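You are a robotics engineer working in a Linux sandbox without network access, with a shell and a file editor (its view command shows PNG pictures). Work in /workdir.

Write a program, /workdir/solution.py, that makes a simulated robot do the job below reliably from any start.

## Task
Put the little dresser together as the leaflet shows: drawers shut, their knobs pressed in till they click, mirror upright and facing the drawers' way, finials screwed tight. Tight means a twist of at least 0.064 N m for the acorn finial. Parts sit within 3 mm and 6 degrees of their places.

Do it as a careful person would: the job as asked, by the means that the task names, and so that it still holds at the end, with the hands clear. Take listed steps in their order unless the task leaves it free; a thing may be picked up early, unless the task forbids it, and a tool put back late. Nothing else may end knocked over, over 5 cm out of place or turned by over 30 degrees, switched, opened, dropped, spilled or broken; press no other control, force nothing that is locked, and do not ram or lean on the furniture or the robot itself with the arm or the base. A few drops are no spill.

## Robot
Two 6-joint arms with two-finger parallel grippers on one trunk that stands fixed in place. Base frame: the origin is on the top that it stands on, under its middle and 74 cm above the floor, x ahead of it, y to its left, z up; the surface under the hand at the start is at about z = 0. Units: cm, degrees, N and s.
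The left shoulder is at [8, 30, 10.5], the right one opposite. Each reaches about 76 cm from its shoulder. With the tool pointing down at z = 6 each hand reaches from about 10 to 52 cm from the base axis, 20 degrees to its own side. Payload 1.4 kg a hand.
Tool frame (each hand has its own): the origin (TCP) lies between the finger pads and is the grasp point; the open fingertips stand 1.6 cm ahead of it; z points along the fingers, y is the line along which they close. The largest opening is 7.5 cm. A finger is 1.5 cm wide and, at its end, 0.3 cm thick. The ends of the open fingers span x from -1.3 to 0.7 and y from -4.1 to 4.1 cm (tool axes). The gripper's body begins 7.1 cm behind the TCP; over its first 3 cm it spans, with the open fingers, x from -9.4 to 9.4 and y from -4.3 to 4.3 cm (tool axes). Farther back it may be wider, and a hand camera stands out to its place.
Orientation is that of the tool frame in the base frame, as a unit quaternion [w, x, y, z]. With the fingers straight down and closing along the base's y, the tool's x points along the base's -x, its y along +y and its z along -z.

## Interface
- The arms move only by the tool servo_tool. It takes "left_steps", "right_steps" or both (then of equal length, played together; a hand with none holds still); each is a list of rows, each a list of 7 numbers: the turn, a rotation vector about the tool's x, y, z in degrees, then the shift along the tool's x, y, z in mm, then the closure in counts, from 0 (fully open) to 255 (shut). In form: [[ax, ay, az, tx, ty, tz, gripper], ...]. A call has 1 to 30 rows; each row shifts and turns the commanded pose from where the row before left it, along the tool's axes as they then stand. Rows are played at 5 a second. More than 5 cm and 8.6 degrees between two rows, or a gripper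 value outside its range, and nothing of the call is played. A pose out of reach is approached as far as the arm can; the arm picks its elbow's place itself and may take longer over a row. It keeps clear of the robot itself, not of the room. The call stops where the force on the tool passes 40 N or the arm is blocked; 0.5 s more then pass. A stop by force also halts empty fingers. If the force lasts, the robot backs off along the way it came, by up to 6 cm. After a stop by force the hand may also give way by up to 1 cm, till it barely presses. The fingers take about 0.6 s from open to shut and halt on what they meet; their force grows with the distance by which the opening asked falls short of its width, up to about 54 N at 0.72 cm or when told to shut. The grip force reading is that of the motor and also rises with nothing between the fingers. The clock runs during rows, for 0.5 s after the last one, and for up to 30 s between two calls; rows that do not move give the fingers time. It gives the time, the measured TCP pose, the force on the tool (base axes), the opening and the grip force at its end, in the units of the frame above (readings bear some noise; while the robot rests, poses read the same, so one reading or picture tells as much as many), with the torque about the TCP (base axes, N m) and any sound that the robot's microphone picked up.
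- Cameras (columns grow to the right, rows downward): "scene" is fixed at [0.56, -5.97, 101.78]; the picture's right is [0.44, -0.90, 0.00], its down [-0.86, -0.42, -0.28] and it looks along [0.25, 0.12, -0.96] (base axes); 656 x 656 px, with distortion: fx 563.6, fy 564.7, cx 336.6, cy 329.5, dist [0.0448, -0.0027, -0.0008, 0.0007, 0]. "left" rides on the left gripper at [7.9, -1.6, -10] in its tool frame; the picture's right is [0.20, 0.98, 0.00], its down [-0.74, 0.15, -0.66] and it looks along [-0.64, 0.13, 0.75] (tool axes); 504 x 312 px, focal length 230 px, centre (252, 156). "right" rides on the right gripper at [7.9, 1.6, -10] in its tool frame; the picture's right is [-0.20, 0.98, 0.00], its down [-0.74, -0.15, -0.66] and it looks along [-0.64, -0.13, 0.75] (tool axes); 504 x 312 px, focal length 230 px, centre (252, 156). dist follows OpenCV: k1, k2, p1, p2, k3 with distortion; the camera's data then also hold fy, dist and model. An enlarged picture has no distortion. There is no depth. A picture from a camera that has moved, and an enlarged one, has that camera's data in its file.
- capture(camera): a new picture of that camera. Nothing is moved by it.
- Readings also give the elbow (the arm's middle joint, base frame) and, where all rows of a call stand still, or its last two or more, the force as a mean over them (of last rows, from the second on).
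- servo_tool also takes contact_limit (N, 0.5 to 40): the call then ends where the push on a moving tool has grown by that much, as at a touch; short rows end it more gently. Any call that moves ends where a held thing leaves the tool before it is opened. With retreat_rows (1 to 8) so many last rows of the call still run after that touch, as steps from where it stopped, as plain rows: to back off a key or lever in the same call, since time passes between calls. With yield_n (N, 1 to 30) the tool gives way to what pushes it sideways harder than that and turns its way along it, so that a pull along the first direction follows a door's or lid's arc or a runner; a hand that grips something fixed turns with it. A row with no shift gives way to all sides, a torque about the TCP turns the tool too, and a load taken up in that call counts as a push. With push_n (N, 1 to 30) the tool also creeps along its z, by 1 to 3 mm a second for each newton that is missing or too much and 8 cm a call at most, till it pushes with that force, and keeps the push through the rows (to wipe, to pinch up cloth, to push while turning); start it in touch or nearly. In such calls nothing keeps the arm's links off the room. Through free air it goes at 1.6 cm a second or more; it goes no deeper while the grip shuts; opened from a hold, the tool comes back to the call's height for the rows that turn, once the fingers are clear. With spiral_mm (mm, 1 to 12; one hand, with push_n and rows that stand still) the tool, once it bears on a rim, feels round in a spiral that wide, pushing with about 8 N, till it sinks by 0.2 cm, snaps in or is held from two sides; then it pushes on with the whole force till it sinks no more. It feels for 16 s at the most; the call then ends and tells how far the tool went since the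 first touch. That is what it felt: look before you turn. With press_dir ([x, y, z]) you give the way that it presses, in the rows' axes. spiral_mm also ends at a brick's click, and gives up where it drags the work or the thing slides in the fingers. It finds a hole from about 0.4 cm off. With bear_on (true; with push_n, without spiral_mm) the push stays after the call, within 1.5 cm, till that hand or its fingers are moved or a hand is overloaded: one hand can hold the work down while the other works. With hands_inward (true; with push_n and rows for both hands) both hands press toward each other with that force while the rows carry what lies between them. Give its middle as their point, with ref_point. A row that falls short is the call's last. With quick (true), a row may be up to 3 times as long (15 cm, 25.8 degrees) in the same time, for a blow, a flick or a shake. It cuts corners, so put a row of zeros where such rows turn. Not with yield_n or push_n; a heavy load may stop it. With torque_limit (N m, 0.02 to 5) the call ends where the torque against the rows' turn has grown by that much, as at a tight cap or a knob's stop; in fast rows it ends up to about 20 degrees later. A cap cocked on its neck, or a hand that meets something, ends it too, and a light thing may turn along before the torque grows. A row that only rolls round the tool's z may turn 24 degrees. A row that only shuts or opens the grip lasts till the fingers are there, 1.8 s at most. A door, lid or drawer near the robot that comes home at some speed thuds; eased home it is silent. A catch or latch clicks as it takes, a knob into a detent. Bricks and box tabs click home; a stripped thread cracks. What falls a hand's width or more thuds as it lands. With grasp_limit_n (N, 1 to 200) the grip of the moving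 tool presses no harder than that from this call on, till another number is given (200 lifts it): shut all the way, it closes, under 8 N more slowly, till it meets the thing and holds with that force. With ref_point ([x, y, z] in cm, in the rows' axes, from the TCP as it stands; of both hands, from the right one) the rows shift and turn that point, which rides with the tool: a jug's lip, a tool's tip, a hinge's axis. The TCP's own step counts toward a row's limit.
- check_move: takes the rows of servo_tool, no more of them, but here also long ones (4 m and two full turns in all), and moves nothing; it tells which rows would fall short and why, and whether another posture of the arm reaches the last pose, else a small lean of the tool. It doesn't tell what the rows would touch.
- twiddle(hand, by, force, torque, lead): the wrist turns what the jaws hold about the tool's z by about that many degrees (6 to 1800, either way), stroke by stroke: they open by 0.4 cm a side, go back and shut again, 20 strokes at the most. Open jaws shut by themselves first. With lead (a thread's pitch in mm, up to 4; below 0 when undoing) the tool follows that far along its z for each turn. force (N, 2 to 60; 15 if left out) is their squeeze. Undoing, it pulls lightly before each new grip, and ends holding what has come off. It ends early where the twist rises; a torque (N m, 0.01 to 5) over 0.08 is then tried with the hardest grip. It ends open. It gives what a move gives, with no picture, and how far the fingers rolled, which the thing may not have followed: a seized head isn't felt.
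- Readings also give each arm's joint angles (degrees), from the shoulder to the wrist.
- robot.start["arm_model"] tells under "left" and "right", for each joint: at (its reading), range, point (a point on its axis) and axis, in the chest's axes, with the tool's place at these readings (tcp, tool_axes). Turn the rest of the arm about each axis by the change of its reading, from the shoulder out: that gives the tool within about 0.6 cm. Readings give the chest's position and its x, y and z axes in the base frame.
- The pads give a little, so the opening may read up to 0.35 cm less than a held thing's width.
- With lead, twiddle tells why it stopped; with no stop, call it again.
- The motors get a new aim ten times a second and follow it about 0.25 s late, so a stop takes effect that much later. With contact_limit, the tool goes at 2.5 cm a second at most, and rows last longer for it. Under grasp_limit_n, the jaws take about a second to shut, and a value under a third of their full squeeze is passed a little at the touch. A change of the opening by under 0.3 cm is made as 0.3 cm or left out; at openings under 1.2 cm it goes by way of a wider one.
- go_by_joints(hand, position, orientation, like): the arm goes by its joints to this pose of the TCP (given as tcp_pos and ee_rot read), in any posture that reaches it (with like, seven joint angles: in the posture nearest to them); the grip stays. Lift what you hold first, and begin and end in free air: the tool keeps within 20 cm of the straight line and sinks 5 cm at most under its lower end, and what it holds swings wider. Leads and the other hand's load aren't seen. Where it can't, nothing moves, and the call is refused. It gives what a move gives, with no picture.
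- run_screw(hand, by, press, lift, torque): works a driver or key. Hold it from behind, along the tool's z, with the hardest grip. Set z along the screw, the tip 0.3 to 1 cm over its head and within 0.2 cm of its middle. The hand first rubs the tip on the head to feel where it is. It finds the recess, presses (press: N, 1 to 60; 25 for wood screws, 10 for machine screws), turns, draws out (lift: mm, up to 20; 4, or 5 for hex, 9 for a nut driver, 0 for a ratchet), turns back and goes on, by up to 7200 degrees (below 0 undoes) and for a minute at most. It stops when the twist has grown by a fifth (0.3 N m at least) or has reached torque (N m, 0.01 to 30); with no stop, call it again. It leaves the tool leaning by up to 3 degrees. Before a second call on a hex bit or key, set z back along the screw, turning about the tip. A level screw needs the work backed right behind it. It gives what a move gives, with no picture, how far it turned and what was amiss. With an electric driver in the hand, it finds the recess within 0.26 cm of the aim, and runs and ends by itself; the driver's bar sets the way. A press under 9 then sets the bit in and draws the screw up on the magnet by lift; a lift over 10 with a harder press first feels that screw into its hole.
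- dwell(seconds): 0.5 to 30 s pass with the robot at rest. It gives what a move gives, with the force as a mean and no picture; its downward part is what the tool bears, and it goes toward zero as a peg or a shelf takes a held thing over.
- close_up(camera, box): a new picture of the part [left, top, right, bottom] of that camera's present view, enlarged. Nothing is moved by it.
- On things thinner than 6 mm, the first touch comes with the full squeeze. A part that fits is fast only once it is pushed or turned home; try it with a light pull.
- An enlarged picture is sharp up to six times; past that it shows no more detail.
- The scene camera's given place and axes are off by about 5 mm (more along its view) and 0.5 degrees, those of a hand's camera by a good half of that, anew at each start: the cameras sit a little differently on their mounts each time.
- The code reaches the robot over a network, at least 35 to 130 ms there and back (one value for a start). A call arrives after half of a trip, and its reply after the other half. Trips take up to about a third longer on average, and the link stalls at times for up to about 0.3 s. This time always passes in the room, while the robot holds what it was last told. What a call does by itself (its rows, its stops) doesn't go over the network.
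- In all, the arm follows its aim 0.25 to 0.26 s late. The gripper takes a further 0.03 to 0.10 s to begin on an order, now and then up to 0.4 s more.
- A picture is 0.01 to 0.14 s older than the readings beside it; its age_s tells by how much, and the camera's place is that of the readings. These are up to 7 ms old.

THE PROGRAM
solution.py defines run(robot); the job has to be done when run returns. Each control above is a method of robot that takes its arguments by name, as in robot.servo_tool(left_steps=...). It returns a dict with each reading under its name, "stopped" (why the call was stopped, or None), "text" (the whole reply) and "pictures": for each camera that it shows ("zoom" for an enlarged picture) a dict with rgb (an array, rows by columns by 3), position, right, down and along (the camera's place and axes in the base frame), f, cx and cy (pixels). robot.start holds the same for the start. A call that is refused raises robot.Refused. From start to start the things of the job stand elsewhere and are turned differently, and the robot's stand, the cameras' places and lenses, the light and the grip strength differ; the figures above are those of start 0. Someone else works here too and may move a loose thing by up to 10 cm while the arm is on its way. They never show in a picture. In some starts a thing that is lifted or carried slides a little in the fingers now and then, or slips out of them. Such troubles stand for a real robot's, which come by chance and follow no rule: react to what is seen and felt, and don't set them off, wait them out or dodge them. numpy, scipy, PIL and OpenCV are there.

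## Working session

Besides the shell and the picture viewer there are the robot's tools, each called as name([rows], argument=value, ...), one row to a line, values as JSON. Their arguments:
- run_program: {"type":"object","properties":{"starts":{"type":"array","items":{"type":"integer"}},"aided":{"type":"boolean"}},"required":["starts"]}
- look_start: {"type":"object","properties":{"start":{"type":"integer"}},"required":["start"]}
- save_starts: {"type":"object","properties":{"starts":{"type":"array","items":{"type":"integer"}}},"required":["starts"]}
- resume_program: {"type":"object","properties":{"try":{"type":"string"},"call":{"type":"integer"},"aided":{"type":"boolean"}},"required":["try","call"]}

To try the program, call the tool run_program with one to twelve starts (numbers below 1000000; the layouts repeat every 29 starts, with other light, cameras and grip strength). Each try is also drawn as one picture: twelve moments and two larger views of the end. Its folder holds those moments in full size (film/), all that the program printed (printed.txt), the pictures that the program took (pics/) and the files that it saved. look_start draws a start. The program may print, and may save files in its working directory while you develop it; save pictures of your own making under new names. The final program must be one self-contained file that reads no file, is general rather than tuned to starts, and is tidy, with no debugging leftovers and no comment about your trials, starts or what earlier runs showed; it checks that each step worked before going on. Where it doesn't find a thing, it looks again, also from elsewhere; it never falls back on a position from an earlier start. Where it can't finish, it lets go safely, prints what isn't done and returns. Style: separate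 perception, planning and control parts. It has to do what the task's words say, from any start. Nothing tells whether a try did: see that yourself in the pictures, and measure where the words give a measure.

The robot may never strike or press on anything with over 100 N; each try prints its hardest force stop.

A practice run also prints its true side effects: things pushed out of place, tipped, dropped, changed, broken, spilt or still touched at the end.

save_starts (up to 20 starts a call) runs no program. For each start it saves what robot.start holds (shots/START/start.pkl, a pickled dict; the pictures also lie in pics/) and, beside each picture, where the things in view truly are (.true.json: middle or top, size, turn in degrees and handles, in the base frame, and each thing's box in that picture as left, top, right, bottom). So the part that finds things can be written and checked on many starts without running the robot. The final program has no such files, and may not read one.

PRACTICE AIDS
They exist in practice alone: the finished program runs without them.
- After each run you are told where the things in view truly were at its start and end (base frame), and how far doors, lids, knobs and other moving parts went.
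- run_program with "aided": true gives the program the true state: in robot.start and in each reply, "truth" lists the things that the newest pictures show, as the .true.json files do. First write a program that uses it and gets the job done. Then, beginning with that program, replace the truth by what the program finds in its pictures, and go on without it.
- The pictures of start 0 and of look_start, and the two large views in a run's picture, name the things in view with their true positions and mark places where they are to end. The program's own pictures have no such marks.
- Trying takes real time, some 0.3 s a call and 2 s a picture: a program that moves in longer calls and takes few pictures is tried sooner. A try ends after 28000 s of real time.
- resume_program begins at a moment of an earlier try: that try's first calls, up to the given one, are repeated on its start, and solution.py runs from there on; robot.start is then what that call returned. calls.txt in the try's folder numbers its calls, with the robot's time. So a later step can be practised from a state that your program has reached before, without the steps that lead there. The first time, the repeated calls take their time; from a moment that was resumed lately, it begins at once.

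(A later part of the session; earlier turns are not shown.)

```bash
cd /workdir; cat src/55_skills.py
```

```text
class Worker:
    """Moves that need both the eyes and the hands: going, looking, taking and putting in."""

    def __init__(self, robot):
        self.link = Link(robot)
        self.bench = Bench(self.link)
        self.planner, self.seat, self.dropped = Planner(self.bench), None, []

    @contextlib.contextmanager
    def trying(self, hand, tool):
        """If what is done at a pose of the tool goes wrong, the planner is to prefer others from then on."""
        self.planner.failures.append((hand, tool))
        yield
        self.planner.failures.pop()

    def travel(self, hand, goal, insist=True):
        """Goes round everything to a posture. If need be, the other arm makes way."""
        self.unbrace(hand)
        if insist and not hand.other.load:
            self.make_way(hand, [hand.kinematics.forward(goal)], 1.0)
        for margin, yielding in ((1.5, False), (1.5, True), (0.8, False)):
            if yielding and not (insist and not hand.other.load and self.rest(hand.other)):
                continue
            way = self.planner.room(hand).path(hand.posture, goal, margin)
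            if way is not None:
                with contextlib.suppress(Guarded):
                    return hand.follow(way[1:], 0.8)
        raise Barred(f'the {hand.side} arm found no free way')

    def rest(self, hand):
        """Draws an arm back over its own base. Tells whether it had to move."""
        self.unbrace(hand)
        if np.abs(hand.posture - REST).max() < 5:
            return False
        self.travel(hand, REST, insist=False)
        return True

    def open_up(self, hand, gap):
        """Sets the gap of an empty hand, after taking it to where there is room for that."""
        self.unbrace(hand)
        back = self.planner.room(hand, gap).way_out(hand.posture, 1.6) if gap > hand.gap + 0.3 else None
        if back is not None and back.any():
            hand.glide(pose(back) @ hand.pose, pace=0.4)
        hand.set_gap(gap)

    def make_way(self, hand, tools, margin=4.0):
        """Sends the other arm to rest unless it is well clear of where a hand is to work."""
        joints = hand.kinematics.solve(np.array(tools))
        if bead_gaps(np.concatenate(hand.body.spheres(joints, hand.gap)[:3], 1), hand.other.bulk()).min() < margin:
            self.rest(hand.other)

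    def watch(self, hand, points, **wishes):
        """Takes a hand's camera to where it sees some points. Tells whether it got to such a place."""
        goal = self.planner.vantage(hand, points, **wishes)
        with contextlib.suppress(Barred):
            if goal is not None and np.abs(goal - hand.posture).max() > 0.2:
                self.travel(hand, goal, insist=False)
            return goal is not None
        return False

    def look(self, hands, subjects, points=None, wide=True, doubt=1.0, also=(), least=0.33):
        """Measures some parts in new pictures, and some more if they show. Tells whether all of the first were seen."""
        views = [self.bench.view(hand) for hand in hands if wide]
        views += [view for view in (self.bench.close_view(hand, points) for hand in hands if points is not None) if view]
        parts = list(dict.fromkeys([*subjects, *also]))
        for part in parts:
            part.loosen(doubt)
        return bool(views) and set(subjects) <= set(self.bench.measure(views, parts, least))

    def free_hands(self, point):
        """The hands that hold nothing, the one nearer to a point first."""
        return sorted((hand for hand in self.link.hands if not hand.load), key=lambda hand: norm(hand.kinematics.points[0] - point))

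    def inspect(self, part):
        """Looks at a part from close above, to be sure of it and of how it lies. Tells whether it is there."""
        bench, thought = self.bench, (part.parent, part.local, part.play)
        for hand, toward in itertools.product(self.free_hands(part.middle), (-EZ, EY - EZ)):
            if not self.watch(hand, np.vstack([part.surroundings(1.5), part.surroundings(-0.5)]), toward=2 * toward):
                continue
            wide = bench.view(hand)
            part.loosen(3)
            if part in bench.measure([wide], [part], 0.5) or bench.find(part, [wide], part.middle, 5):
                if not part.kind.turned or part not in bench.loose():
                    return True
                close = bench.close_view(hand, part.surroundings(0.8))
                if close and (bench.lodge(part) or bench.orient(part, [close]) > 0.6):
                    part.loosen(4 if part.play else 1)
                    if part in bench.measure([wide, close], [part], 0.5):
                        return True
            part.known, (part.parent, part.local, part.play) = True, thought
        part.known = False
        return False

    def search(self, part):
        """Looks for a part with every camera from afar, then in its holders, then over each stretch of the bench in turn."""
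        bench, last, shunned, part.known = self.bench, part.middle, [], False
        for hand in self.link.hands:
            self.rest(hand)
        if self.spot(part, bench.all_views(), bench.board.middle, 48, shunned):
            return
        for frame, play in bench.holders(part):
            part.ride(bench.board, frame, play)
            if self.inspect(part):
                return
        stretches = apply(bench.board.pose, [(x, y, 0) for x in (0, 18, -18, 35, -35) for y in (-14, -1, 12)])
        for middle in sorted(stretches, key=lambda point: norm(point - last)):
            hand = self.free_hands(middle)[0]
            if (self.watch(hand, middle + 7 * np.array([EX, -EX, EY, -EY]), toward=-2 * EZ)
                    and self.spot(part, [bench.view(hand)], middle, 18, shunned)):
                return
        raise Trouble(f'the {part.name} was not found')

    def spot(self, part, views, middle, radius, shunned):
        """Inspects what looks like a part in some views, near a point. False leads join the shunned places."""
        self.bench.measure(views)
        views = [view.frozen() for view in views]
        for _ in range(3):
            if not self.bench.find(part, views, middle, radius, shunned):
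                break
            shunned.append(part.middle)
            if self.inspect(part):
                return True
        return False

    def locate(self, part):
        """Makes sure of where a part lies."""
        if not (part.known and self.inspect(part)):
            self.search(part)

    def review(self):
        """Looks whether the loose things are still where they were, and finds those that are not. Returns the ones that moved."""
        places = {part: part.middle for part in self.bench.missing(self.bench.loose())}
        for part in places:
            self.locate(part)
        return [part for part, place in places.items() if norm(part.middle - place) > 1.5]

    def take(self, part, choice, force=30):
        """Closes a hand on a part."""
        hand, grip = choice.hand, choice.grip
        with self.trying(hand, choice.start @ grip.tool):
            self.approach(part, choice)
            self.close_on(hand, part, grip, force)
        held = inverse(hand.pose) @ part.pose
        axis, point = held[:3, :3] @ grip.axis, apply(held, grip.point)
        held = shift(y=-point[1]) @ turn_about(point, np.cross(axis, EY), angle_between(axis, EY)) @ held
        part.ride(hand.node, hand.pose @ held, ((0.2, 0.08, 0.2), (1.5, 3.0, 1.5)), inverse(held))
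        hand.load = part

    def approach(self, part, choice):
        """Brings the open fingers round a part, looking at it, and at what else may have been moved, on the way.

        The hung mirror may be hidden by a post, which then guides the hand."""
        hand, grip = choice.hand, choice.grip
        part.place(choice.start)
        planned = part.pose
        for first in (True, False):
            self.make_way(hand, [planned @ grip.tool])
            self.open_up(hand, grip.width + self.planner.SPARE)
            back = self.planner.room(hand).retreat(hand.kinematics.solve(planned @ grip.tool), 3.5)
            self.travel(hand, hand.reach(pose(back) @ planned @ grip.tool))
            postures = np.array([hand.joints, hand.other.joints])
            for moved in self.review() if first else []:
                raise Trouble(f'the {moved.name} has been moved')
            if np.abs(postures - [hand.joints, hand.other.joints]).max() < 1:
                break
            part.place(planned)
        hung = part is self.bench.mirror and part.parent is self.bench.chest
        subjects, also = ([], [part] + self.bench.posts) if hung else ([part], [])
        for first in (True, False):
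            near = apply(part.pose, grip.point + 2.2 * np.array(list(itertools.product((-1, 1), repeat=3))))
            if not self.look([hand], subjects, near if not first or part.kind.turned else None, first, 1.0 if first else 0.4, also, 0.48):
                self.locate(part)
                raise Trouble(f'the {part.name} is not where it was')
            if first:
                hand.glide(pose(unit(back) * max(norm(back) - 1.6, 1.9)) @ part.pose @ grip.tool)
        hand.settle(part.pose @ grip.tool, tolerance=0.15 if part.kind.turned else 0.2, tries=3 + 2 * part.kind.turned)

    def close_on(self, hand, part, grip, force):
        """Shuts the fingers on a part, above what it lies on. Their gap tells if they have caught a knob's holder instead."""
        gap = hand.gap
        for rise in (0.05, 0.1, 0.2, 0.3):
            shut = moved_beads(hand.pose[None], finger_beads(grip.width - PAD_GIVE))
            if box_gaps(shut, self.planner.obstacles([part]))[0] < 0.2 + 0.08 * (part.kind is KNOB):
                hand.glide(shift(z=rise) @ part.pose @ grip.tool)
        hand.set_gap(0, force)
        for _ in range(3):
            if part.kind is KNOB and part.parent is self.bench.board and hand.gap > grip.width - 0.075:
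                hand.set_gap(round(gap, 1))
                higher = shift(z=0.17) @ hand.pose
                hand.settle(higher, tolerance=0.07)
                hand.set_gap(0, force)
        if not -0.55 < hand.gap - grip.width < 0.3:
            self.let_go(hand, grip.width)
            self.locate(part)
            raise Trouble(f'the fingers missed the {part.name}')

    def lift(self, hand):
        """Raises what a hand has taken, gently at first in case the fingers have caught something fixed."""
        low, name = hand.pose, hand.load.name
        for rise, pace, least in ((1.5, 0.2, -0.5), (LIFT, 0.3, 1.2)):
            hand.glide(shift(z=rise) @ low, pace=pace, free=False)
            moved = (hand.pose - low)[:3, 3]
            if moved[2] < least or norm(moved[:2]) > 0.8 + 0.3 * moved[2]:
                self.planner.failures.append((hand, low))
                hand.glide(low, pace=0.2, free=False)
                self.let_go(hand)
                raise Trouble(f'the {name} would not lift')
        hand.settle(shift(z=LIFT + min(self.bench.follow_load(hand), 1.5)) @ low, tolerance=0.5, tries=2)

    def let_go(self, hand, width=None, retreat=None):
        """Opens the fingers a little and draws them off whatever they held, through some poses if given."""
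        part, hand.load = hand.load, None
        if part and part.parent is hand.node and not self.bench.lodge(part):
            part.lay(self.bench.resting(part))
        hand.relax()
        hand.set_gap(min((width or hand.gap + 0.2) + self.planner.SPARE, OPEN))
        hand.glide(*retreat or [pose(self.planner.room(hand).retreat(hand.posture, 2.0)) @ hand.pose], pace=0.4)

    def set_down(self, hand, end):
        """Lowers a hand's load into a pose, and lets go once it is down."""
        part = hand.load

        def tool(rise):
            return shift(z=rise) @ end @ inverse(part.local)

        with self.trying(hand, tool(0)):
            self.make_way(hand, [tool(0)])
            self.travel(hand, hand.reach(tool(LIFT)))
            self.bench.follow_load(hand)
            if not any(self.look([hand], [part], part.corners, doubt=doubt) for doubt in (1, 4)):
                raise Trouble(f'the {part.name} is not in the hand as it should be')
            hand.settle(tool(2.5), apply(end, part.shape.middle), 0.15, 3)
            hand.glide(tool(0.5), pace=0.15, free=False)
            if norm((hand.pose - tool(0.5))[:3, 3]) < 0.5:
                hand.settle(tool(0.5), tolerance=0.12)
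            hand.glide(tool(-0.05), pace=0.08, free=False)
            for sway in (0.2, 0.5):
                if (hand.pose - tool(0))[2, 3] > 0.45:
                    hand.press(tool(0), -2.0 * EZ, part.middle, sway, 14)
                    hand.relax()
            if (hand.pose - tool(0))[2, 3] > 0.6:
                hand.glide(tool(LIFT), free=False)
                raise Trouble(f'the {part.name} would not go down')
        part.lay(end)
        self.bench.lodge(part)
        self.let_go(hand)

    def move(self, part, choice):
        """Takes a part and sets it down elsewhere."""
        self.take(part, choice)
        self.lift(choice.hand)
        self.set_down(choice.hand, choice.end)

    def nudge(self, part):
        """Pushes a finial out of a place where no grip fits."""
        plan, thought = part.kind is FINIAL and self.planner.sweep(part), part.middle
        if not plan:
            raise Trouble(f'the {part.name} cannot be brought into reach')
        hand, tools = plan
        self.make_way(hand, tools)
        self.unbrace(hand)
        hand.set_gap(0, 15)
        self.travel(hand, hand.reach(shift(z=2.5) @ tools[0]))
        if self.look([hand], [part], part.surroundings(1.5), least=0.48):
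            start, end = shift(*(part.middle - thought)[:2]) @ tools
            hand.glide(shift(z=2.0) @ start, start)
            hand.glide(end, pace=0.06, free=False)
            part.lay(pose((end - start)[:3, 3] * 0.7) @ part.pose)
            hand.glide(shift(z=3.0) @ blend(start, end, 0.85))

    def put_away(self, hand):
        """Sets a hand's load down on a free place. Tells whether there is one that suits the grip."""
        end = self.planner.drop_off(hand)
        if end is not None:
            self.set_down(hand, end)
        return end is not None

    def pick_up(self, part, ends, hands, liking, force):
        """Gets a part into a hand, with a grip that suits some poses. If need be, it is first set down elsewhere."""
        for hand in self.link.hands:
            choice = hand.load is part and hand in hands and self.planner.go_on(hand, ends, liking)
            if choice:
                return choice
            if hand.load and not self.put_away(hand):
                raise Trouble(f'there is no place for the {hand.load.name}')
        for _ in range(4):
            if not part.known or part.parent is None:
                self.locate(part)
            choice = self.planner.choose(part, ends, hands, liking)
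            if choice:
                self.take(part, choice, force)
                self.lift(choice.hand)
                return choice
            choice = self.planner.station(part, ends, hands, liking, self.planner.work_zones([])[:1])
            if choice:
                self.move(part, choice)
            else:
                self.nudge(part)
        raise Trouble(f'no grip suits the {part.name}')

    def fetch(self, seat, hands, hover, until, liking=None, force=30, before=0.0):
        """Carries a part to its line, or so far before that, hover short of the seat. The grip lets it go in as far as until."""
        choice = self.pick_up(seat.part, seat.stages(hover, until, before), hands, liking, force)
        hand, self.seat, seat.until = choice.hand, seat, until
        seat.local = seat.local @ inverse(seat.pose(until)) @ choice.end
        if seat.cornered:
            self.planner.pick_corner(hand, seat)
        self.make_way(hand, [seat.tool(short) for short in (hover, until)])
        goal = seat.stages(hover, until, before)[0] @ inverse(seat.part.local)
        with self.trying(hand, goal):
            if distance(hand.pose, goal)[0] < 3.5 and distance(hand.pose, goal)[1] < 15:
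                hand.glide(goal)
            else:
                self.travel(hand, hand.reach(goal))
        self.bench.follow_load(hand)
        return hand

    @staticmethod
    def swept(hand, tools, gap, force=np.zeros(3)):
        """Spheres that fill an arm at some poses of its tool: as they lie, and as the robot reads or, at a last push, commands them."""
        joints = hand.reach(tools)
        read = joints - hand.offsets.at(tools)
        read = np.vstack([read, read[-1] + hand.kinematics.bending(read[-1], force)])
        return np.concatenate(hand.body.spheres(joints, gap)[:3], 1).reshape(-1, 4), hand.body.guarded(read, gap).reshape(-1, 4)

    def watch_entry(self, hand, seat, **wishes):
        """Brings the other hand's camera to where it sees a held part enter."""
        ahead = self.swept(hand, [seat.tool(seat.depth + 0.6, 1, 1), seat.tool(0)], hand.gap + 1.5)
        self.watch(hand.other, seat.landmarks(), spheres=ahead, **wishes)

    def brace(self, hand, seat, spheres, force, **wishes):
        """Holds the chest down with a hand's shut fingers, clear of some spheres. Tells whether there is room to."""
        self.unbrace(hand)
        if hand.gap > 0.2:
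            hand.set_gap(0, 15)
        goal = self.planner.brace(hand, seat, spheres, force, **wishes)
        if goal is None:
            return False
        local = inverse(self.bench.chest.pose) @ hand.kinematics.forward(goal)
        self.travel(hand, hand.reach(shift(z=2.0) @ self.bench.chest.pose @ local), insist=False)
        if not self.look([hand], [self.bench.chest]) and self.bench.missing([self.bench.chest]):
            raise Trouble('the chest is not where it was')
        hand.bracing = self.bench.chest.pose @ local
        hand.glide(hand.bracing, pace=0.12, free=False)
        hand.press(hand.bracing, -force * EZ, apply(hand.bracing, FINGERTIP))
        return True

    @staticmethod
    def unbrace(hand):
        if hand.bracing is not None:
            hand.bracing = None
            hand.relax()
            hand.glide(shift(z=2.0) @ hand.pose, pace=0.3)

    def check(self, seat, first=False):
        """Measures a part against its seat with both hands' cameras."""
        subjects = [seat.part] + (self.bench.posts if seat.part is self.bench.mirror else [seat.base])
        carriers = [node for node in seat.base.chain() if node is not self.bench.board]
        if seat.base in self.bench.posts:
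            carriers += self.bench.posts + [self.bench.mirror]
        if self.look(self.link.hands, subjects, seat.landmarks(1.2), first, 1.0 if first else 0.5, carriers):
            return
        for hand in self.link.hands:
            if hand.load is seat.part:
                self.bench.follow_load(hand)
        if not self.look(self.link.hands, subjects, seat.landmarks(1.2), True, 3.0, carriers):
            raise Trouble(f'the {seat.part.name} or its seat is not where it was')

    def size_up(self, hand, seat):
        """Measures a held part before it goes in, and sets it down again if the fingers would be in its way."""
        self.check(seat, first=True)
        if box_gaps(moved_beads(seat.tool(seat.until)[None], finger_beads(hand.gap)), self.planner.obstacles())[0] < 0.1:
            self.unbrace(hand.other)
            self.put_away(hand)
            raise Trouble(f'the {seat.part.name} sits badly in the hand')

    def line_up(self, hand, seat, *stage, tolerance=0.1):
        """Brings a held part to a stage of its way, in free air."""
        for _ in range(3):
            hand.settle(seat.tool(*stage), apply(seat.pose(*stage), seat.tip), tolerance, 3)
            self.check(seat)
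            aim = seat.pose(*stage)
            miss = apply(aim, seat.tip) - apply(seat.part.pose, seat.tip)
            if norm(np.cross(miss, seat.way_in)) < 1.3 * tolerance and norm(miss) < 0.25 and seat.part.angle_to(aim) < 2:
                break

    def enter(self, hand, seat, force, firm):
        """Lets a held part find its opening, with a light push that sways more and more, and a firm one once it sinks.

        A turned part that misses is then offered nearer or farther, for that is what the hand's camera tells least well."""
        self.size_up(hand, seat)
        turned = seat.part.kind.turned
        for farther in (0, 0, -0.3, 0.25, -0.45, 0.4, -0.15, 0.1):
            if turned:
                seat.offset = farther * unit((seat.entry - hand.camera.pose[:3, 3]) @ seat.pose()[:3, :3] * (1, 1, 0))
            self.line_up(hand, seat, seat.depth + 0.35, 1, 1)
            hand.glide(seat.tool(seat.depth - 0.15, 1, 1), pace=0.06, free=False)
            for sway in (0.1, 0.25, 0.45):
                if seat.short() > seat.depth - 0.28:
                    hand.press(seat.tool(min(seat.short(), seat.depth) - 0.2, turned), force * seat.way_in, seat.entry, sway, 14)
            if seat.depth - seat.catch - 0.15 < seat.short() < seat.depth - 0.12:
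                hand.press(seat.tool(seat.depth - seat.catch - 0.3, turned), firm * seat.way_in, seat.entry, 0.1, 12)
            if self.caught(hand, seat):
                return
        raise Trouble(f'the {seat.part.name} would not go in')

    def hook_in(self, hand, seat, force, forces=()):
        """Lands a held part on its leading corner, draws that against the walls, sinks it and sets the part straight.

        With further forces, it is pushed home as well."""
        self.size_up(hand, seat)
        for share in (0.4, 0.3, 0.5) * 3:
            self.line_up(hand, seat, seat.depth + 0.6, 1, 1, tolerance=0.12)
            tip, down = apply(seat.pose(seat.depth), seat.tip), force * seat.way_in
            drawing = -share * force * seat.pose()[:3, :3] @ seat.inward
            hand.glide(seat.tool(seat.depth - 0.3, 1, 1), pace=0.06, free=False)
            hand.press(seat.tool(seat.depth - 0.35, 1, 1), 0.4 * down, tip, rows=5)
            hand.press(seat.tool(seat.depth - 0.4, -0.4, 1), 0.4 * down + drawing, tip, rows=10)
            for stage, sway in (((seat.depth - 0.6, -0.4, 1), 0.2), ((seat.depth - 0.7, -0.4, 0), 0.1)):
                if norm(seat.aside()) < 0.8:
                    hand.press(seat.tool(*stage), down + 0.7 * drawing, tip, sway, 14)
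            if self.caught(hand, seat):
                if not forces or self.push_home(hand, seat, forces):
                    return
                self.draw_back(hand, seat)
        raise Trouble(f'the {seat.part.name} would not go in')

    def caught(self, hand, seat):
        """Tells whether a held part has found its opening. If not, it is drawn back."""
        self.check(seat)
        if seat.caught:
            return True
        self.draw_back(hand, seat)
        return False

    @staticmethod
    def draw_back(hand, seat):
        hand.relax()
        hand.glide(pose((seat.short(seat.tip) - seat.depth - 0.5) * seat.way_in) @ hand.pose, pace=0.12, free=False)

    def push_home(self, hand, seat, forces):
        """Pushes a held part on, harder and harder. Tells whether it is then seen in its place."""
        for force in forces:
            hand.press(seat.tool(-0.05), force * seat.way_in, seat.entry, 0.15, 12)
            self.check(seat)
            if seat.short() < (0.1 if force < 10 else 0.2) or seat.short() > seat.depth - 0.2:
                break
        return seat.short() < 0.3 and seat.part.angle_to(seat.pose()) < 3.5

    def leave(self, hand, seat, retreat=None):
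        """Lets go of a part in its seat."""
        seat.part.ride(seat.base, seat.pose(max(seat.short(), 0)), seat.play, pose(seat.mouth))
        self.let_go(hand, retreat=retreat)

    def stroke(self, hand, finial, swing, squeeze):
        """Grips a finial, swings round it, opens and comes back. Returns the torque at the end of the swing, or None if it missed."""
        tools, gap, torque = pose(apply(finial.pose, finial.kind.head)) @ np.array(swing), hand.gap, None
        hand.settle(tools[0], tolerance=0.22, tries=2)
        try:
            hand.set_gap(0, squeeze)
            if hand.gap > 2.0:
                hand.glide(*tools[1:], pace=1.1, free=False)
                torque = np.mean([self.link.call('dwell', seconds=0.5)[hand.side + '_moment'][2] for _ in range(1 + 2 * (squeeze > 10))])
        finally:
            hand.set_gap(round(gap, 1))
        if torque is not None:
            hand.glide(*tools[::-1], pace=1.3)
        return torque

    def lose(self, part):
        """Notes that a part has fallen and has to be searched for."""
        part.lay(self.bench.resting(part))
        part.known = False
        self.dropped.append(part)

    def ease_off(self):
        """Takes all strain off the hands, and draws them and their loads back from the dresser."""
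        for hand in sorted(self.link.hands, key=lambda hand: hand.bracing is not None):
            if hand.bracing is not None:
                self.planner.failures.append((hand, hand.bracing))
            for action in (Hand.relax, self.unbrace, self.free_load):
                with contextlib.suppress(Trouble):
                    action(hand)

    def free_load(self, hand):
        """Gets a hand's load out of its seat. The chest is let go, and so is a finial on its stud, which would pull the post along."""
        part, seat = hand.load, self.seat
        if part is self.bench.chest:
            self.let_go(hand)
        elif part and hand.gap < 0.3:
            hand.load = None
            self.lose(part)
        elif part and seat and seat.part is part and -1 < seat.short() < seat.depth + 1 and norm(seat.aside()) < 1.5:
            with contextlib.suppress(Trouble):
                self.check(seat, first=True)
            if part.kind is FINIAL and seat.caught:
                self.leave(hand, seat)
            elif seat.short() < seat.depth + 0.3:
                self.draw_back(hand, seat)

    def recover(self, afresh):
        """Sees how things stand after trouble. Afresh, what the hands hold, bar the mirror, is set down to be taken anew."""
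        self.ease_off()
        self.bench.follow_board()
        while self.dropped:
            self.search(self.dropped.pop())
        self.review()
        for hand in self.link.hands:
            if afresh and hand.load not in (None, self.bench.mirror):
                self.put_away(hand)
```

```bash
cd /workdir; cat src/35_bench.py
```

```text
class Part(Node):
    """A thing on the bench. It is unknown, lies loose, or rides with its holder, a hand or the dresser."""

    def __init__(self, kind):
        super().__init__(kind.name, shape=kind.shape)
        self.kind, self.known, self.play, self.pivot = kind, False, None, np.eye(4)

    @property
    def middle(self):
        return apply(self.pose, self.shape.middle)

    @property
    def corners(self):
        return apply(self.pose, self.shape.corners)

    def surroundings(self, room):
        """The corners of a box round it, with some room to spare."""
        corners = self.corners
        return np.array(list(itertools.product(*zip(corners.min(0) - room, corners.max(0) + room))))

    def angle_to(self, frame):
        return angle_between(self.pose[:3, 2], frame[:3, 2]) if self.kind.turned else distance(self.pose, frame)[1]

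    def lay(self, frame):
        """Notes that it lies loose at about this pose."""
        self.parent, self.local, self.known, self.play = None, frame.copy(), True, None
        self.loosen()

    def ride(self, parent, frame, play, pivot=np.eye(4)):
        """Notes that it sits in or on something, with some play (cm, degrees) about a frame given in its own."""
        self.parent, self.known, self.play, self.pivot = parent, True, play, pivot
        self.place(frame)
        self.loosen()

    def loosen(self, scale=1.0):
        """Allows for the ways in which it can lie otherwise than thought."""
        if self.play:
            self.doubt(*(scale * np.array(spread) for spread in self.play), self.pose @ self.pivot)
        elif self.kind.turned:
            along = unit(self.pose[:3, 2] * (1, 1, 0) + (1e-3, 0, 0))
            self.doubt((0.3 * scale, 0.3 * scale, 0.12), (0, 4 * scale, 5 * scale),
                       pose(self.middle, np.c_[along, np.cross(EZ, along), EZ]))
        else:
            self.doubt((0.25 * scale, 0.25 * scale, 0.01), (0.05, 0.05, 1.2 * scale), pose(self.middle))


class Bench:
    """What is known of the board and the parts, and the looking that keeps it up to date."""

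    def __init__(self, link):
        self.link, self.start = link, link.robot.start['pictures']
        self.overhead = Node('scene camera', camera_pose(self.start['scene']))
        self.board, self.chest = Part(BOARD), Part(CHEST)
        self.kit = [Part(kind) for kind, *_ in KIT]
        self.drawers, self.knobs, (self.rail,), self.posts, (self.mirror,) = (
            [part for part in self.kit if part.kind is kind] for kind in (DRAWER, KNOB, RAIL, POST, MIRROR))
        self.finials = [Part(FINIAL), Part(FINIAL)]
        self.parts = [self.board, self.chest] + self.kit + self.finials

    def known(self):
        return [part for part in self.parts if part.known]

    def loose(self):
        """The known parts that lie about or in their holders."""
        return [part for part in self.known()[1:] if part.parent in (None, self.board)]

    def scene(self):
        return self.known() + [hand.node for hand in self.link.hands]

    def support(self, points):
        """Height of the board or the table under points."""
        local = apply(inverse(self.board.pose), points)
        return BOARD_TOP * ((np.abs(local[..., 0]) < 36) & (np.abs(local[..., 1]) < 15))

    def resting(self, part):
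        """The pose in which a part comes to lie when it is let go where it is."""
        frame = part.pose
        if part.kind.turned:
            attitude = min(part.kind.attitudes, key=lambda other: abs(other[2, 2] - frame[2, 2]))
            yaw = np.degrees(np.arctan2(frame[0, 2], -frame[1, 2]))
        else:
            attitude = max(part.kind.attitudes, key=lambda other: other[2, :3] @ frame[2, :3])
            yaw = yaw_of(frame[:3, :3] @ attitude[:3, :3].T)
        return flat(*part.middle[:2], self.support(part.middle), yaw) @ attitude

    def holders(self, part):
        """The pose and the play in each holder that suits a part and has no other in it."""
        homes = [(self.board.pose @ home, play) for kind, home, *play in KIT if kind is part.kind]
        return [(frame, play) for frame, play in homes
                if all(distance(other.pose, frame)[0] > 2 for other in self.known() if other is not part)]

    def lodge(self, part):
        """Tells whether a loose part lies in a holder, and if so notes that."""
        for frame, play in self.holders(part):
            if norm((apply(frame, part.shape.middle) - part.middle)[:2]) < 1.6 and part.angle_to(frame) < 20:
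                part.ride(self.board, frame, play)
                return True
        return False

    def view(self, hand=None, box=None, picture=None):
        """A picture from a hand or, with none, from the scene camera."""
        picture = picture or self.link.picture(hand.side if hand else 'scene', box)
        screens = [other.spheres()[0] + (0, 0, 0, 0.4) for other in self.link.hands if other is not hand]
        return View(picture, hand.camera if hand else self.overhead, np.vstack(screens))

    def close_view(self, hand, points, least=130):
        """An enlarged picture round some points, or None if they are not in the camera's field."""
        wide = View(self.start[hand.side if hand else 'scene'], hand.camera if hand else self.overhead)
        pixels, depths = wide.project(np.asarray(points))
        pixels = pixels[(depths > 3) & wide.inside(pixels, -30)]
        if not len(pixels):
            return None
        size = wide.size * np.clip(max((np.ptp(pixels, axis=0) + 30) / wide.size), least / wide.size[0], 1)
        corner = np.clip((pixels.min(0) + pixels.max(0) - size) / 2, 0, wide.size - size)
        return self.view(hand, np.r_[corner, corner + size])

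    def overhead_views(self):
        """Enlarged pictures of both halves of the board from the scene camera."""
        halves = [apply(self.board.pose, list(itertools.product(xs, (-22, 18), (0, 10)))) for xs in ((-42, 2), (-2, 42))]
        return [self.close_view(None, points) for points in halves]

    def all_views(self):
        return [self.view(hand) for hand in self.link.hands] + self.overhead_views()

    def fitted(self, part, views, doubt):
        """Fits one part alone to some views, and returns the fit."""
        part.loosen(doubt)
        fit, pairs = Fit([part], self.scene()), [(view, part) for view in views if self._may_show(view, part)]
        fit.hunt(pairs)
        fit.refine(pairs)
        return fit

    def follow_load(self, hand):
        """Looks whether a hand's load has slid down in the fingers, and if so notes how it sits now. Returns how far it slid."""
        part, views, results = hand.load, [self.view(hand)], []
        held, down = part.pose, unit(hand.pose[:3, 1] * hand.pose[2, 1] - EZ)
        for slide in np.arange(0, 3.3, 0.4):
            part.place(pose(slide * down) @ held)
            share, count = self.fitted(part, views, 1.5).evidence()
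            results.append((share * (count >= 20) - 0.1 * (slide > 0), part.pose))
            if results[0][0] > 0.65:
                break
        share, frame = max(results, key=lambda result: result[0])
        slid = apply(frame @ inverse(held), hand.pose[:3, 3]) - hand.pose[:3, 3]
        if share < 0.48 or norm(slid) < 0.45:
            frame, slid = held, np.zeros(3)
        part.ride(hand.node, frame, part.play, inverse(frame) @ hand.pose)
        return norm(slid)

    def follow_board(self):
        """Looks from above whether the board has been pushed. If so, what lies on it is taken to have gone along."""
        board, before, corners = self.board, self.board.pose, self.board.corners
        lying = [part for part in self.loose() if part.parent is None and self.support(part.middle)]
        fit = self.fitted(board, self.overhead_views(), 5)
        if fit.evidence()[0] < 0.5 or np.abs(board.corners - corners).max() < 0.7:
            return fit.undo()
        for part in lying:
            part.lay(board.pose @ inverse(before) @ part.pose)

    def measure(self, views, subjects=(), least=0.33):
        """Fits the cameras' carriers and the subjects to some views.

        Returns the subjects that were recognised, by at least some share of their outline."""
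        hands = [hand for hand in self.link.hands if any(view.camera is hand.camera for view in views)]
        carriers = [hand.node for hand in hands] + [self.overhead] * any(view.camera is self.overhead for view in views)
        parts = list(subjects) + [part for part in (self.board, self.chest) if part.known and part not in subjects]
        widened = False
        while True:
            pairs = [(view, part) for view in views for part in parts if self._may_show(view, part)]
            fit = Fit(carriers + [part for part in subjects if part in parts], self.scene())
            for carrier in carriers:
                fit.hunt([(view, part) for view, part in pairs if carrier in view.camera.chain()
                          and carrier not in part.chain()], [carrier])
            for part in fit.free[len(carriers):]:
                fit.hunt([(view, shown) for view, shown in pairs if part in shown.chain()], [part])
            fit.refine(pairs)
            evidence = {part: fit.evidence(part) for part in parts}
            absent = [part for part, (share, count) in evidence.items() if count and share < (least if part in subjects else 0.33)]
            faint = [part for part, (_, count) in evidence.items() if part in subjects and 0 < count < 20]
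            if not absent + faint:
                break
            fit.undo()
            if widened or not absent:
                parts = [part for part in parts if part not in absent + faint]
            else:
                widened = True
                for hand in hands:
                    hand.distrust()
        for hand in hands:
            hand.learn(fit.cov_of(hand.node))
        self.last_fit = fit
        return [part for part in subjects if part in parts and evidence[part][1]]

    def missing(self, parts):
        """Those of some parts that new pictures from all cameras should show where they were, but do not."""
        views, missed = self.all_views(), []
        self.measure(views)
        for part in parts:
            fit = self.fitted(part, views, 1.5)
            share, count = fit.evidence()
            fit.undo()
            if count >= 15 and share < 0.42:
                missed.append(part)
        return missed

    @staticmethod
    def _may_show(view, part):
        pixel, depth = view.project(part.middle)
        return depth > -part.shape.radius and (depth < 2 * part.shape.radius
                                               or view.inside(pixel, -1.5 * part.shape.radius * view.focal[0] / depth))

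    def calibrate(self, hand, view):
        """Finds how a hand's camera sits on its mount, from the edges of the fingers."""
        size, view.size = view.size, np.minimum(view.size, (view.size[0], 225))
        fit = Fit([hand.camera], [hand.node])
        fit.hunt([(view, hand.node)])
        fit.refine([(view, hand.node)])
        view.size = size
        if fit.evidence()[0] < 0.35:
            fit.undo()

    def find_board(self):
        """Finds the board with the kit in its holders, and the hands' true places beside it, in the first pictures."""
        solids = list(BOARD.shape.solids)
        for kind, home, *_ in KIT:
            solids += [Solid(*np.split(apply(home, solid.corners), 2), solid.material) for solid in kind.shape.solids]
        views = [self.view(hand, picture=self.start[hand.side]) for hand in self.link.hands]
        overhead = self.view(picture=self.start['scene'])
        for hand, view in zip(self.link.hands, views):
            self.calibrate(hand, view)
        maps = [ColourMap(view, [hand.node for hand in self.link.hands]) for view in [overhead] + views]
        spots = np.stack(np.meshgrid(np.arange(24, 41, 0.8), np.arange(-8, 13, 0.8), 0), -1).reshape(-1, 3)
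        guesses = likely_poses(maps, Shape(solids), CORK, [turn(EZ, yaw) for yaw in range(-104, -75, 2)], spots, 45, 1)
        if not guesses:
            raise Trouble('the board was not found')
        self.board.lay(guesses[0][1])
        for part, (_, home, cm, degrees) in zip(self.kit, KIT):
            part.ride(self.board, self.board.pose @ home, (cm, degrees))
        for finial in self.finials:
            finial.place(self.board.pose @ shift(25, -8, BOARD_TOP))
        self.board.loosen(3)
        self.overhead.doubt(0.3, 0.3)
        fit = Fit([self.board, self.overhead], self.scene())
        pairs = [(overhead, part) for part in self.known()]
        fit.hunt(pairs, [self.board])
        fit.refine(pairs)
        self.overhead.doubt(0.1, 0.1)
        for view in views:
            self.measure([view], [part for part in self.kit if part.shape.radius > 4])
        return [overhead] + views

    def find(self, part, views, centre, radius, shunned=()):
        """Searches some views for a part that lies loose within a radius of a point, but not at some shunned points."""
        kind, part.known, was = part.kind, False, (part.parent, part.local)
        maps = [ColourMap(view, self.scene()) for view in views]
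        step = float(np.clip(kind.shape.radius / 8, 0.35, 1.0))
        spots = np.stack(np.meshgrid(*[np.arange(-radius, radius, step)] * 2, 0), -1).reshape(-1, 3)
        spots = spots[np.linalg.norm(spots, axis=1) < radius] + (centre[0], centre[1], 0)
        for point in [*shunned, *(other.middle for other in self.known() if other.kind is kind)]:
            spots = spots[np.linalg.norm((spots - point)[:, :2], axis=1) > 2.0]
        spots[:, 2] = self.support(spots)
        probes = apply(kind.attitudes[0], kind.shape.middle)[2] * EZ + np.array([0 * EX] + [6 * EX, -6 * EX, 6 * EY, -6 * EY] * (kind is CHEST))
        votes = [m.vote(spots + probe, kind.colour) for m in maps for probe in probes]
        if kind is not MIRROR:
            spots = spots[np.max([chance * usable for chance, usable in votes], 0) > 0.4]
        attitudes, best = kind.headings(30 if kind.turned else 10), (0.58 if kind.turned else 0.42, None)
        for colours, frame in likely_poses(maps, kind.shape, kind.colour, attitudes, spots, 9 if kind.turned else 16):
            part.lay(frame)
            share, count = self.fitted(part, views, 2.5).evidence()
            if count >= 10 and share + 0.15 * min(colours - 0.4, 0.4) > best[0]:
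                best = share + 0.15 * min(colours - 0.4, 0.4), part.pose
        if best[1] is None:
            part.known, (part.parent, part.local) = False, was
        else:
            part.lay(best[1])
        self.last_score = best[0]
        return part.known

    def orient(self, part, views):
        """Tries a loose turned part in every attitude about its head, and keeps the one that explains the most edges.

        At the board's edge it may also lean with its head on the board. Returns the share of its outline that was found."""
        eye, head = views[-1].camera.pose[:3, 3], apply(part.pose, part.kind.head)
        pairs, results = [(view, part) for view in views], []
        grounds = np.unique(self.support(head + 1.6 * np.array([EX, -EX, EY, -EY])))
        frames = [shift(z=ground) @ attitude for ground in grounds for attitude in part.kind.headings(24)]
        frames += [shift(z=grounds[0]) @ turn(EZ, yaw) @ part.kind.lying(turn(EX, 58)) for yaw in range(0, 360, 24) if len(grounds) > 1]

        def tried(frame, doubt):
            part.lay(frame)
            part.loosen(doubt)
            fit = Fit([part], self.scene())
            fit.refine(pairs, (5.0, 2.0))
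            share, count = fit.evidence()
            return (share - 0.35) * count, share, part.pose

        for frame in frames:
            local = apply(frame, part.kind.head)
            spot = eye + (head - eye) * (local[2] - eye[2]) / min(head[2] - eye[2], -1)
            results.append(tried(shift(*(spot - local)[:2]) @ frame, 1.5))
        _, share, frame = max(results, key=lambda result: result[0])
        part.lay(frame)
        return share
```

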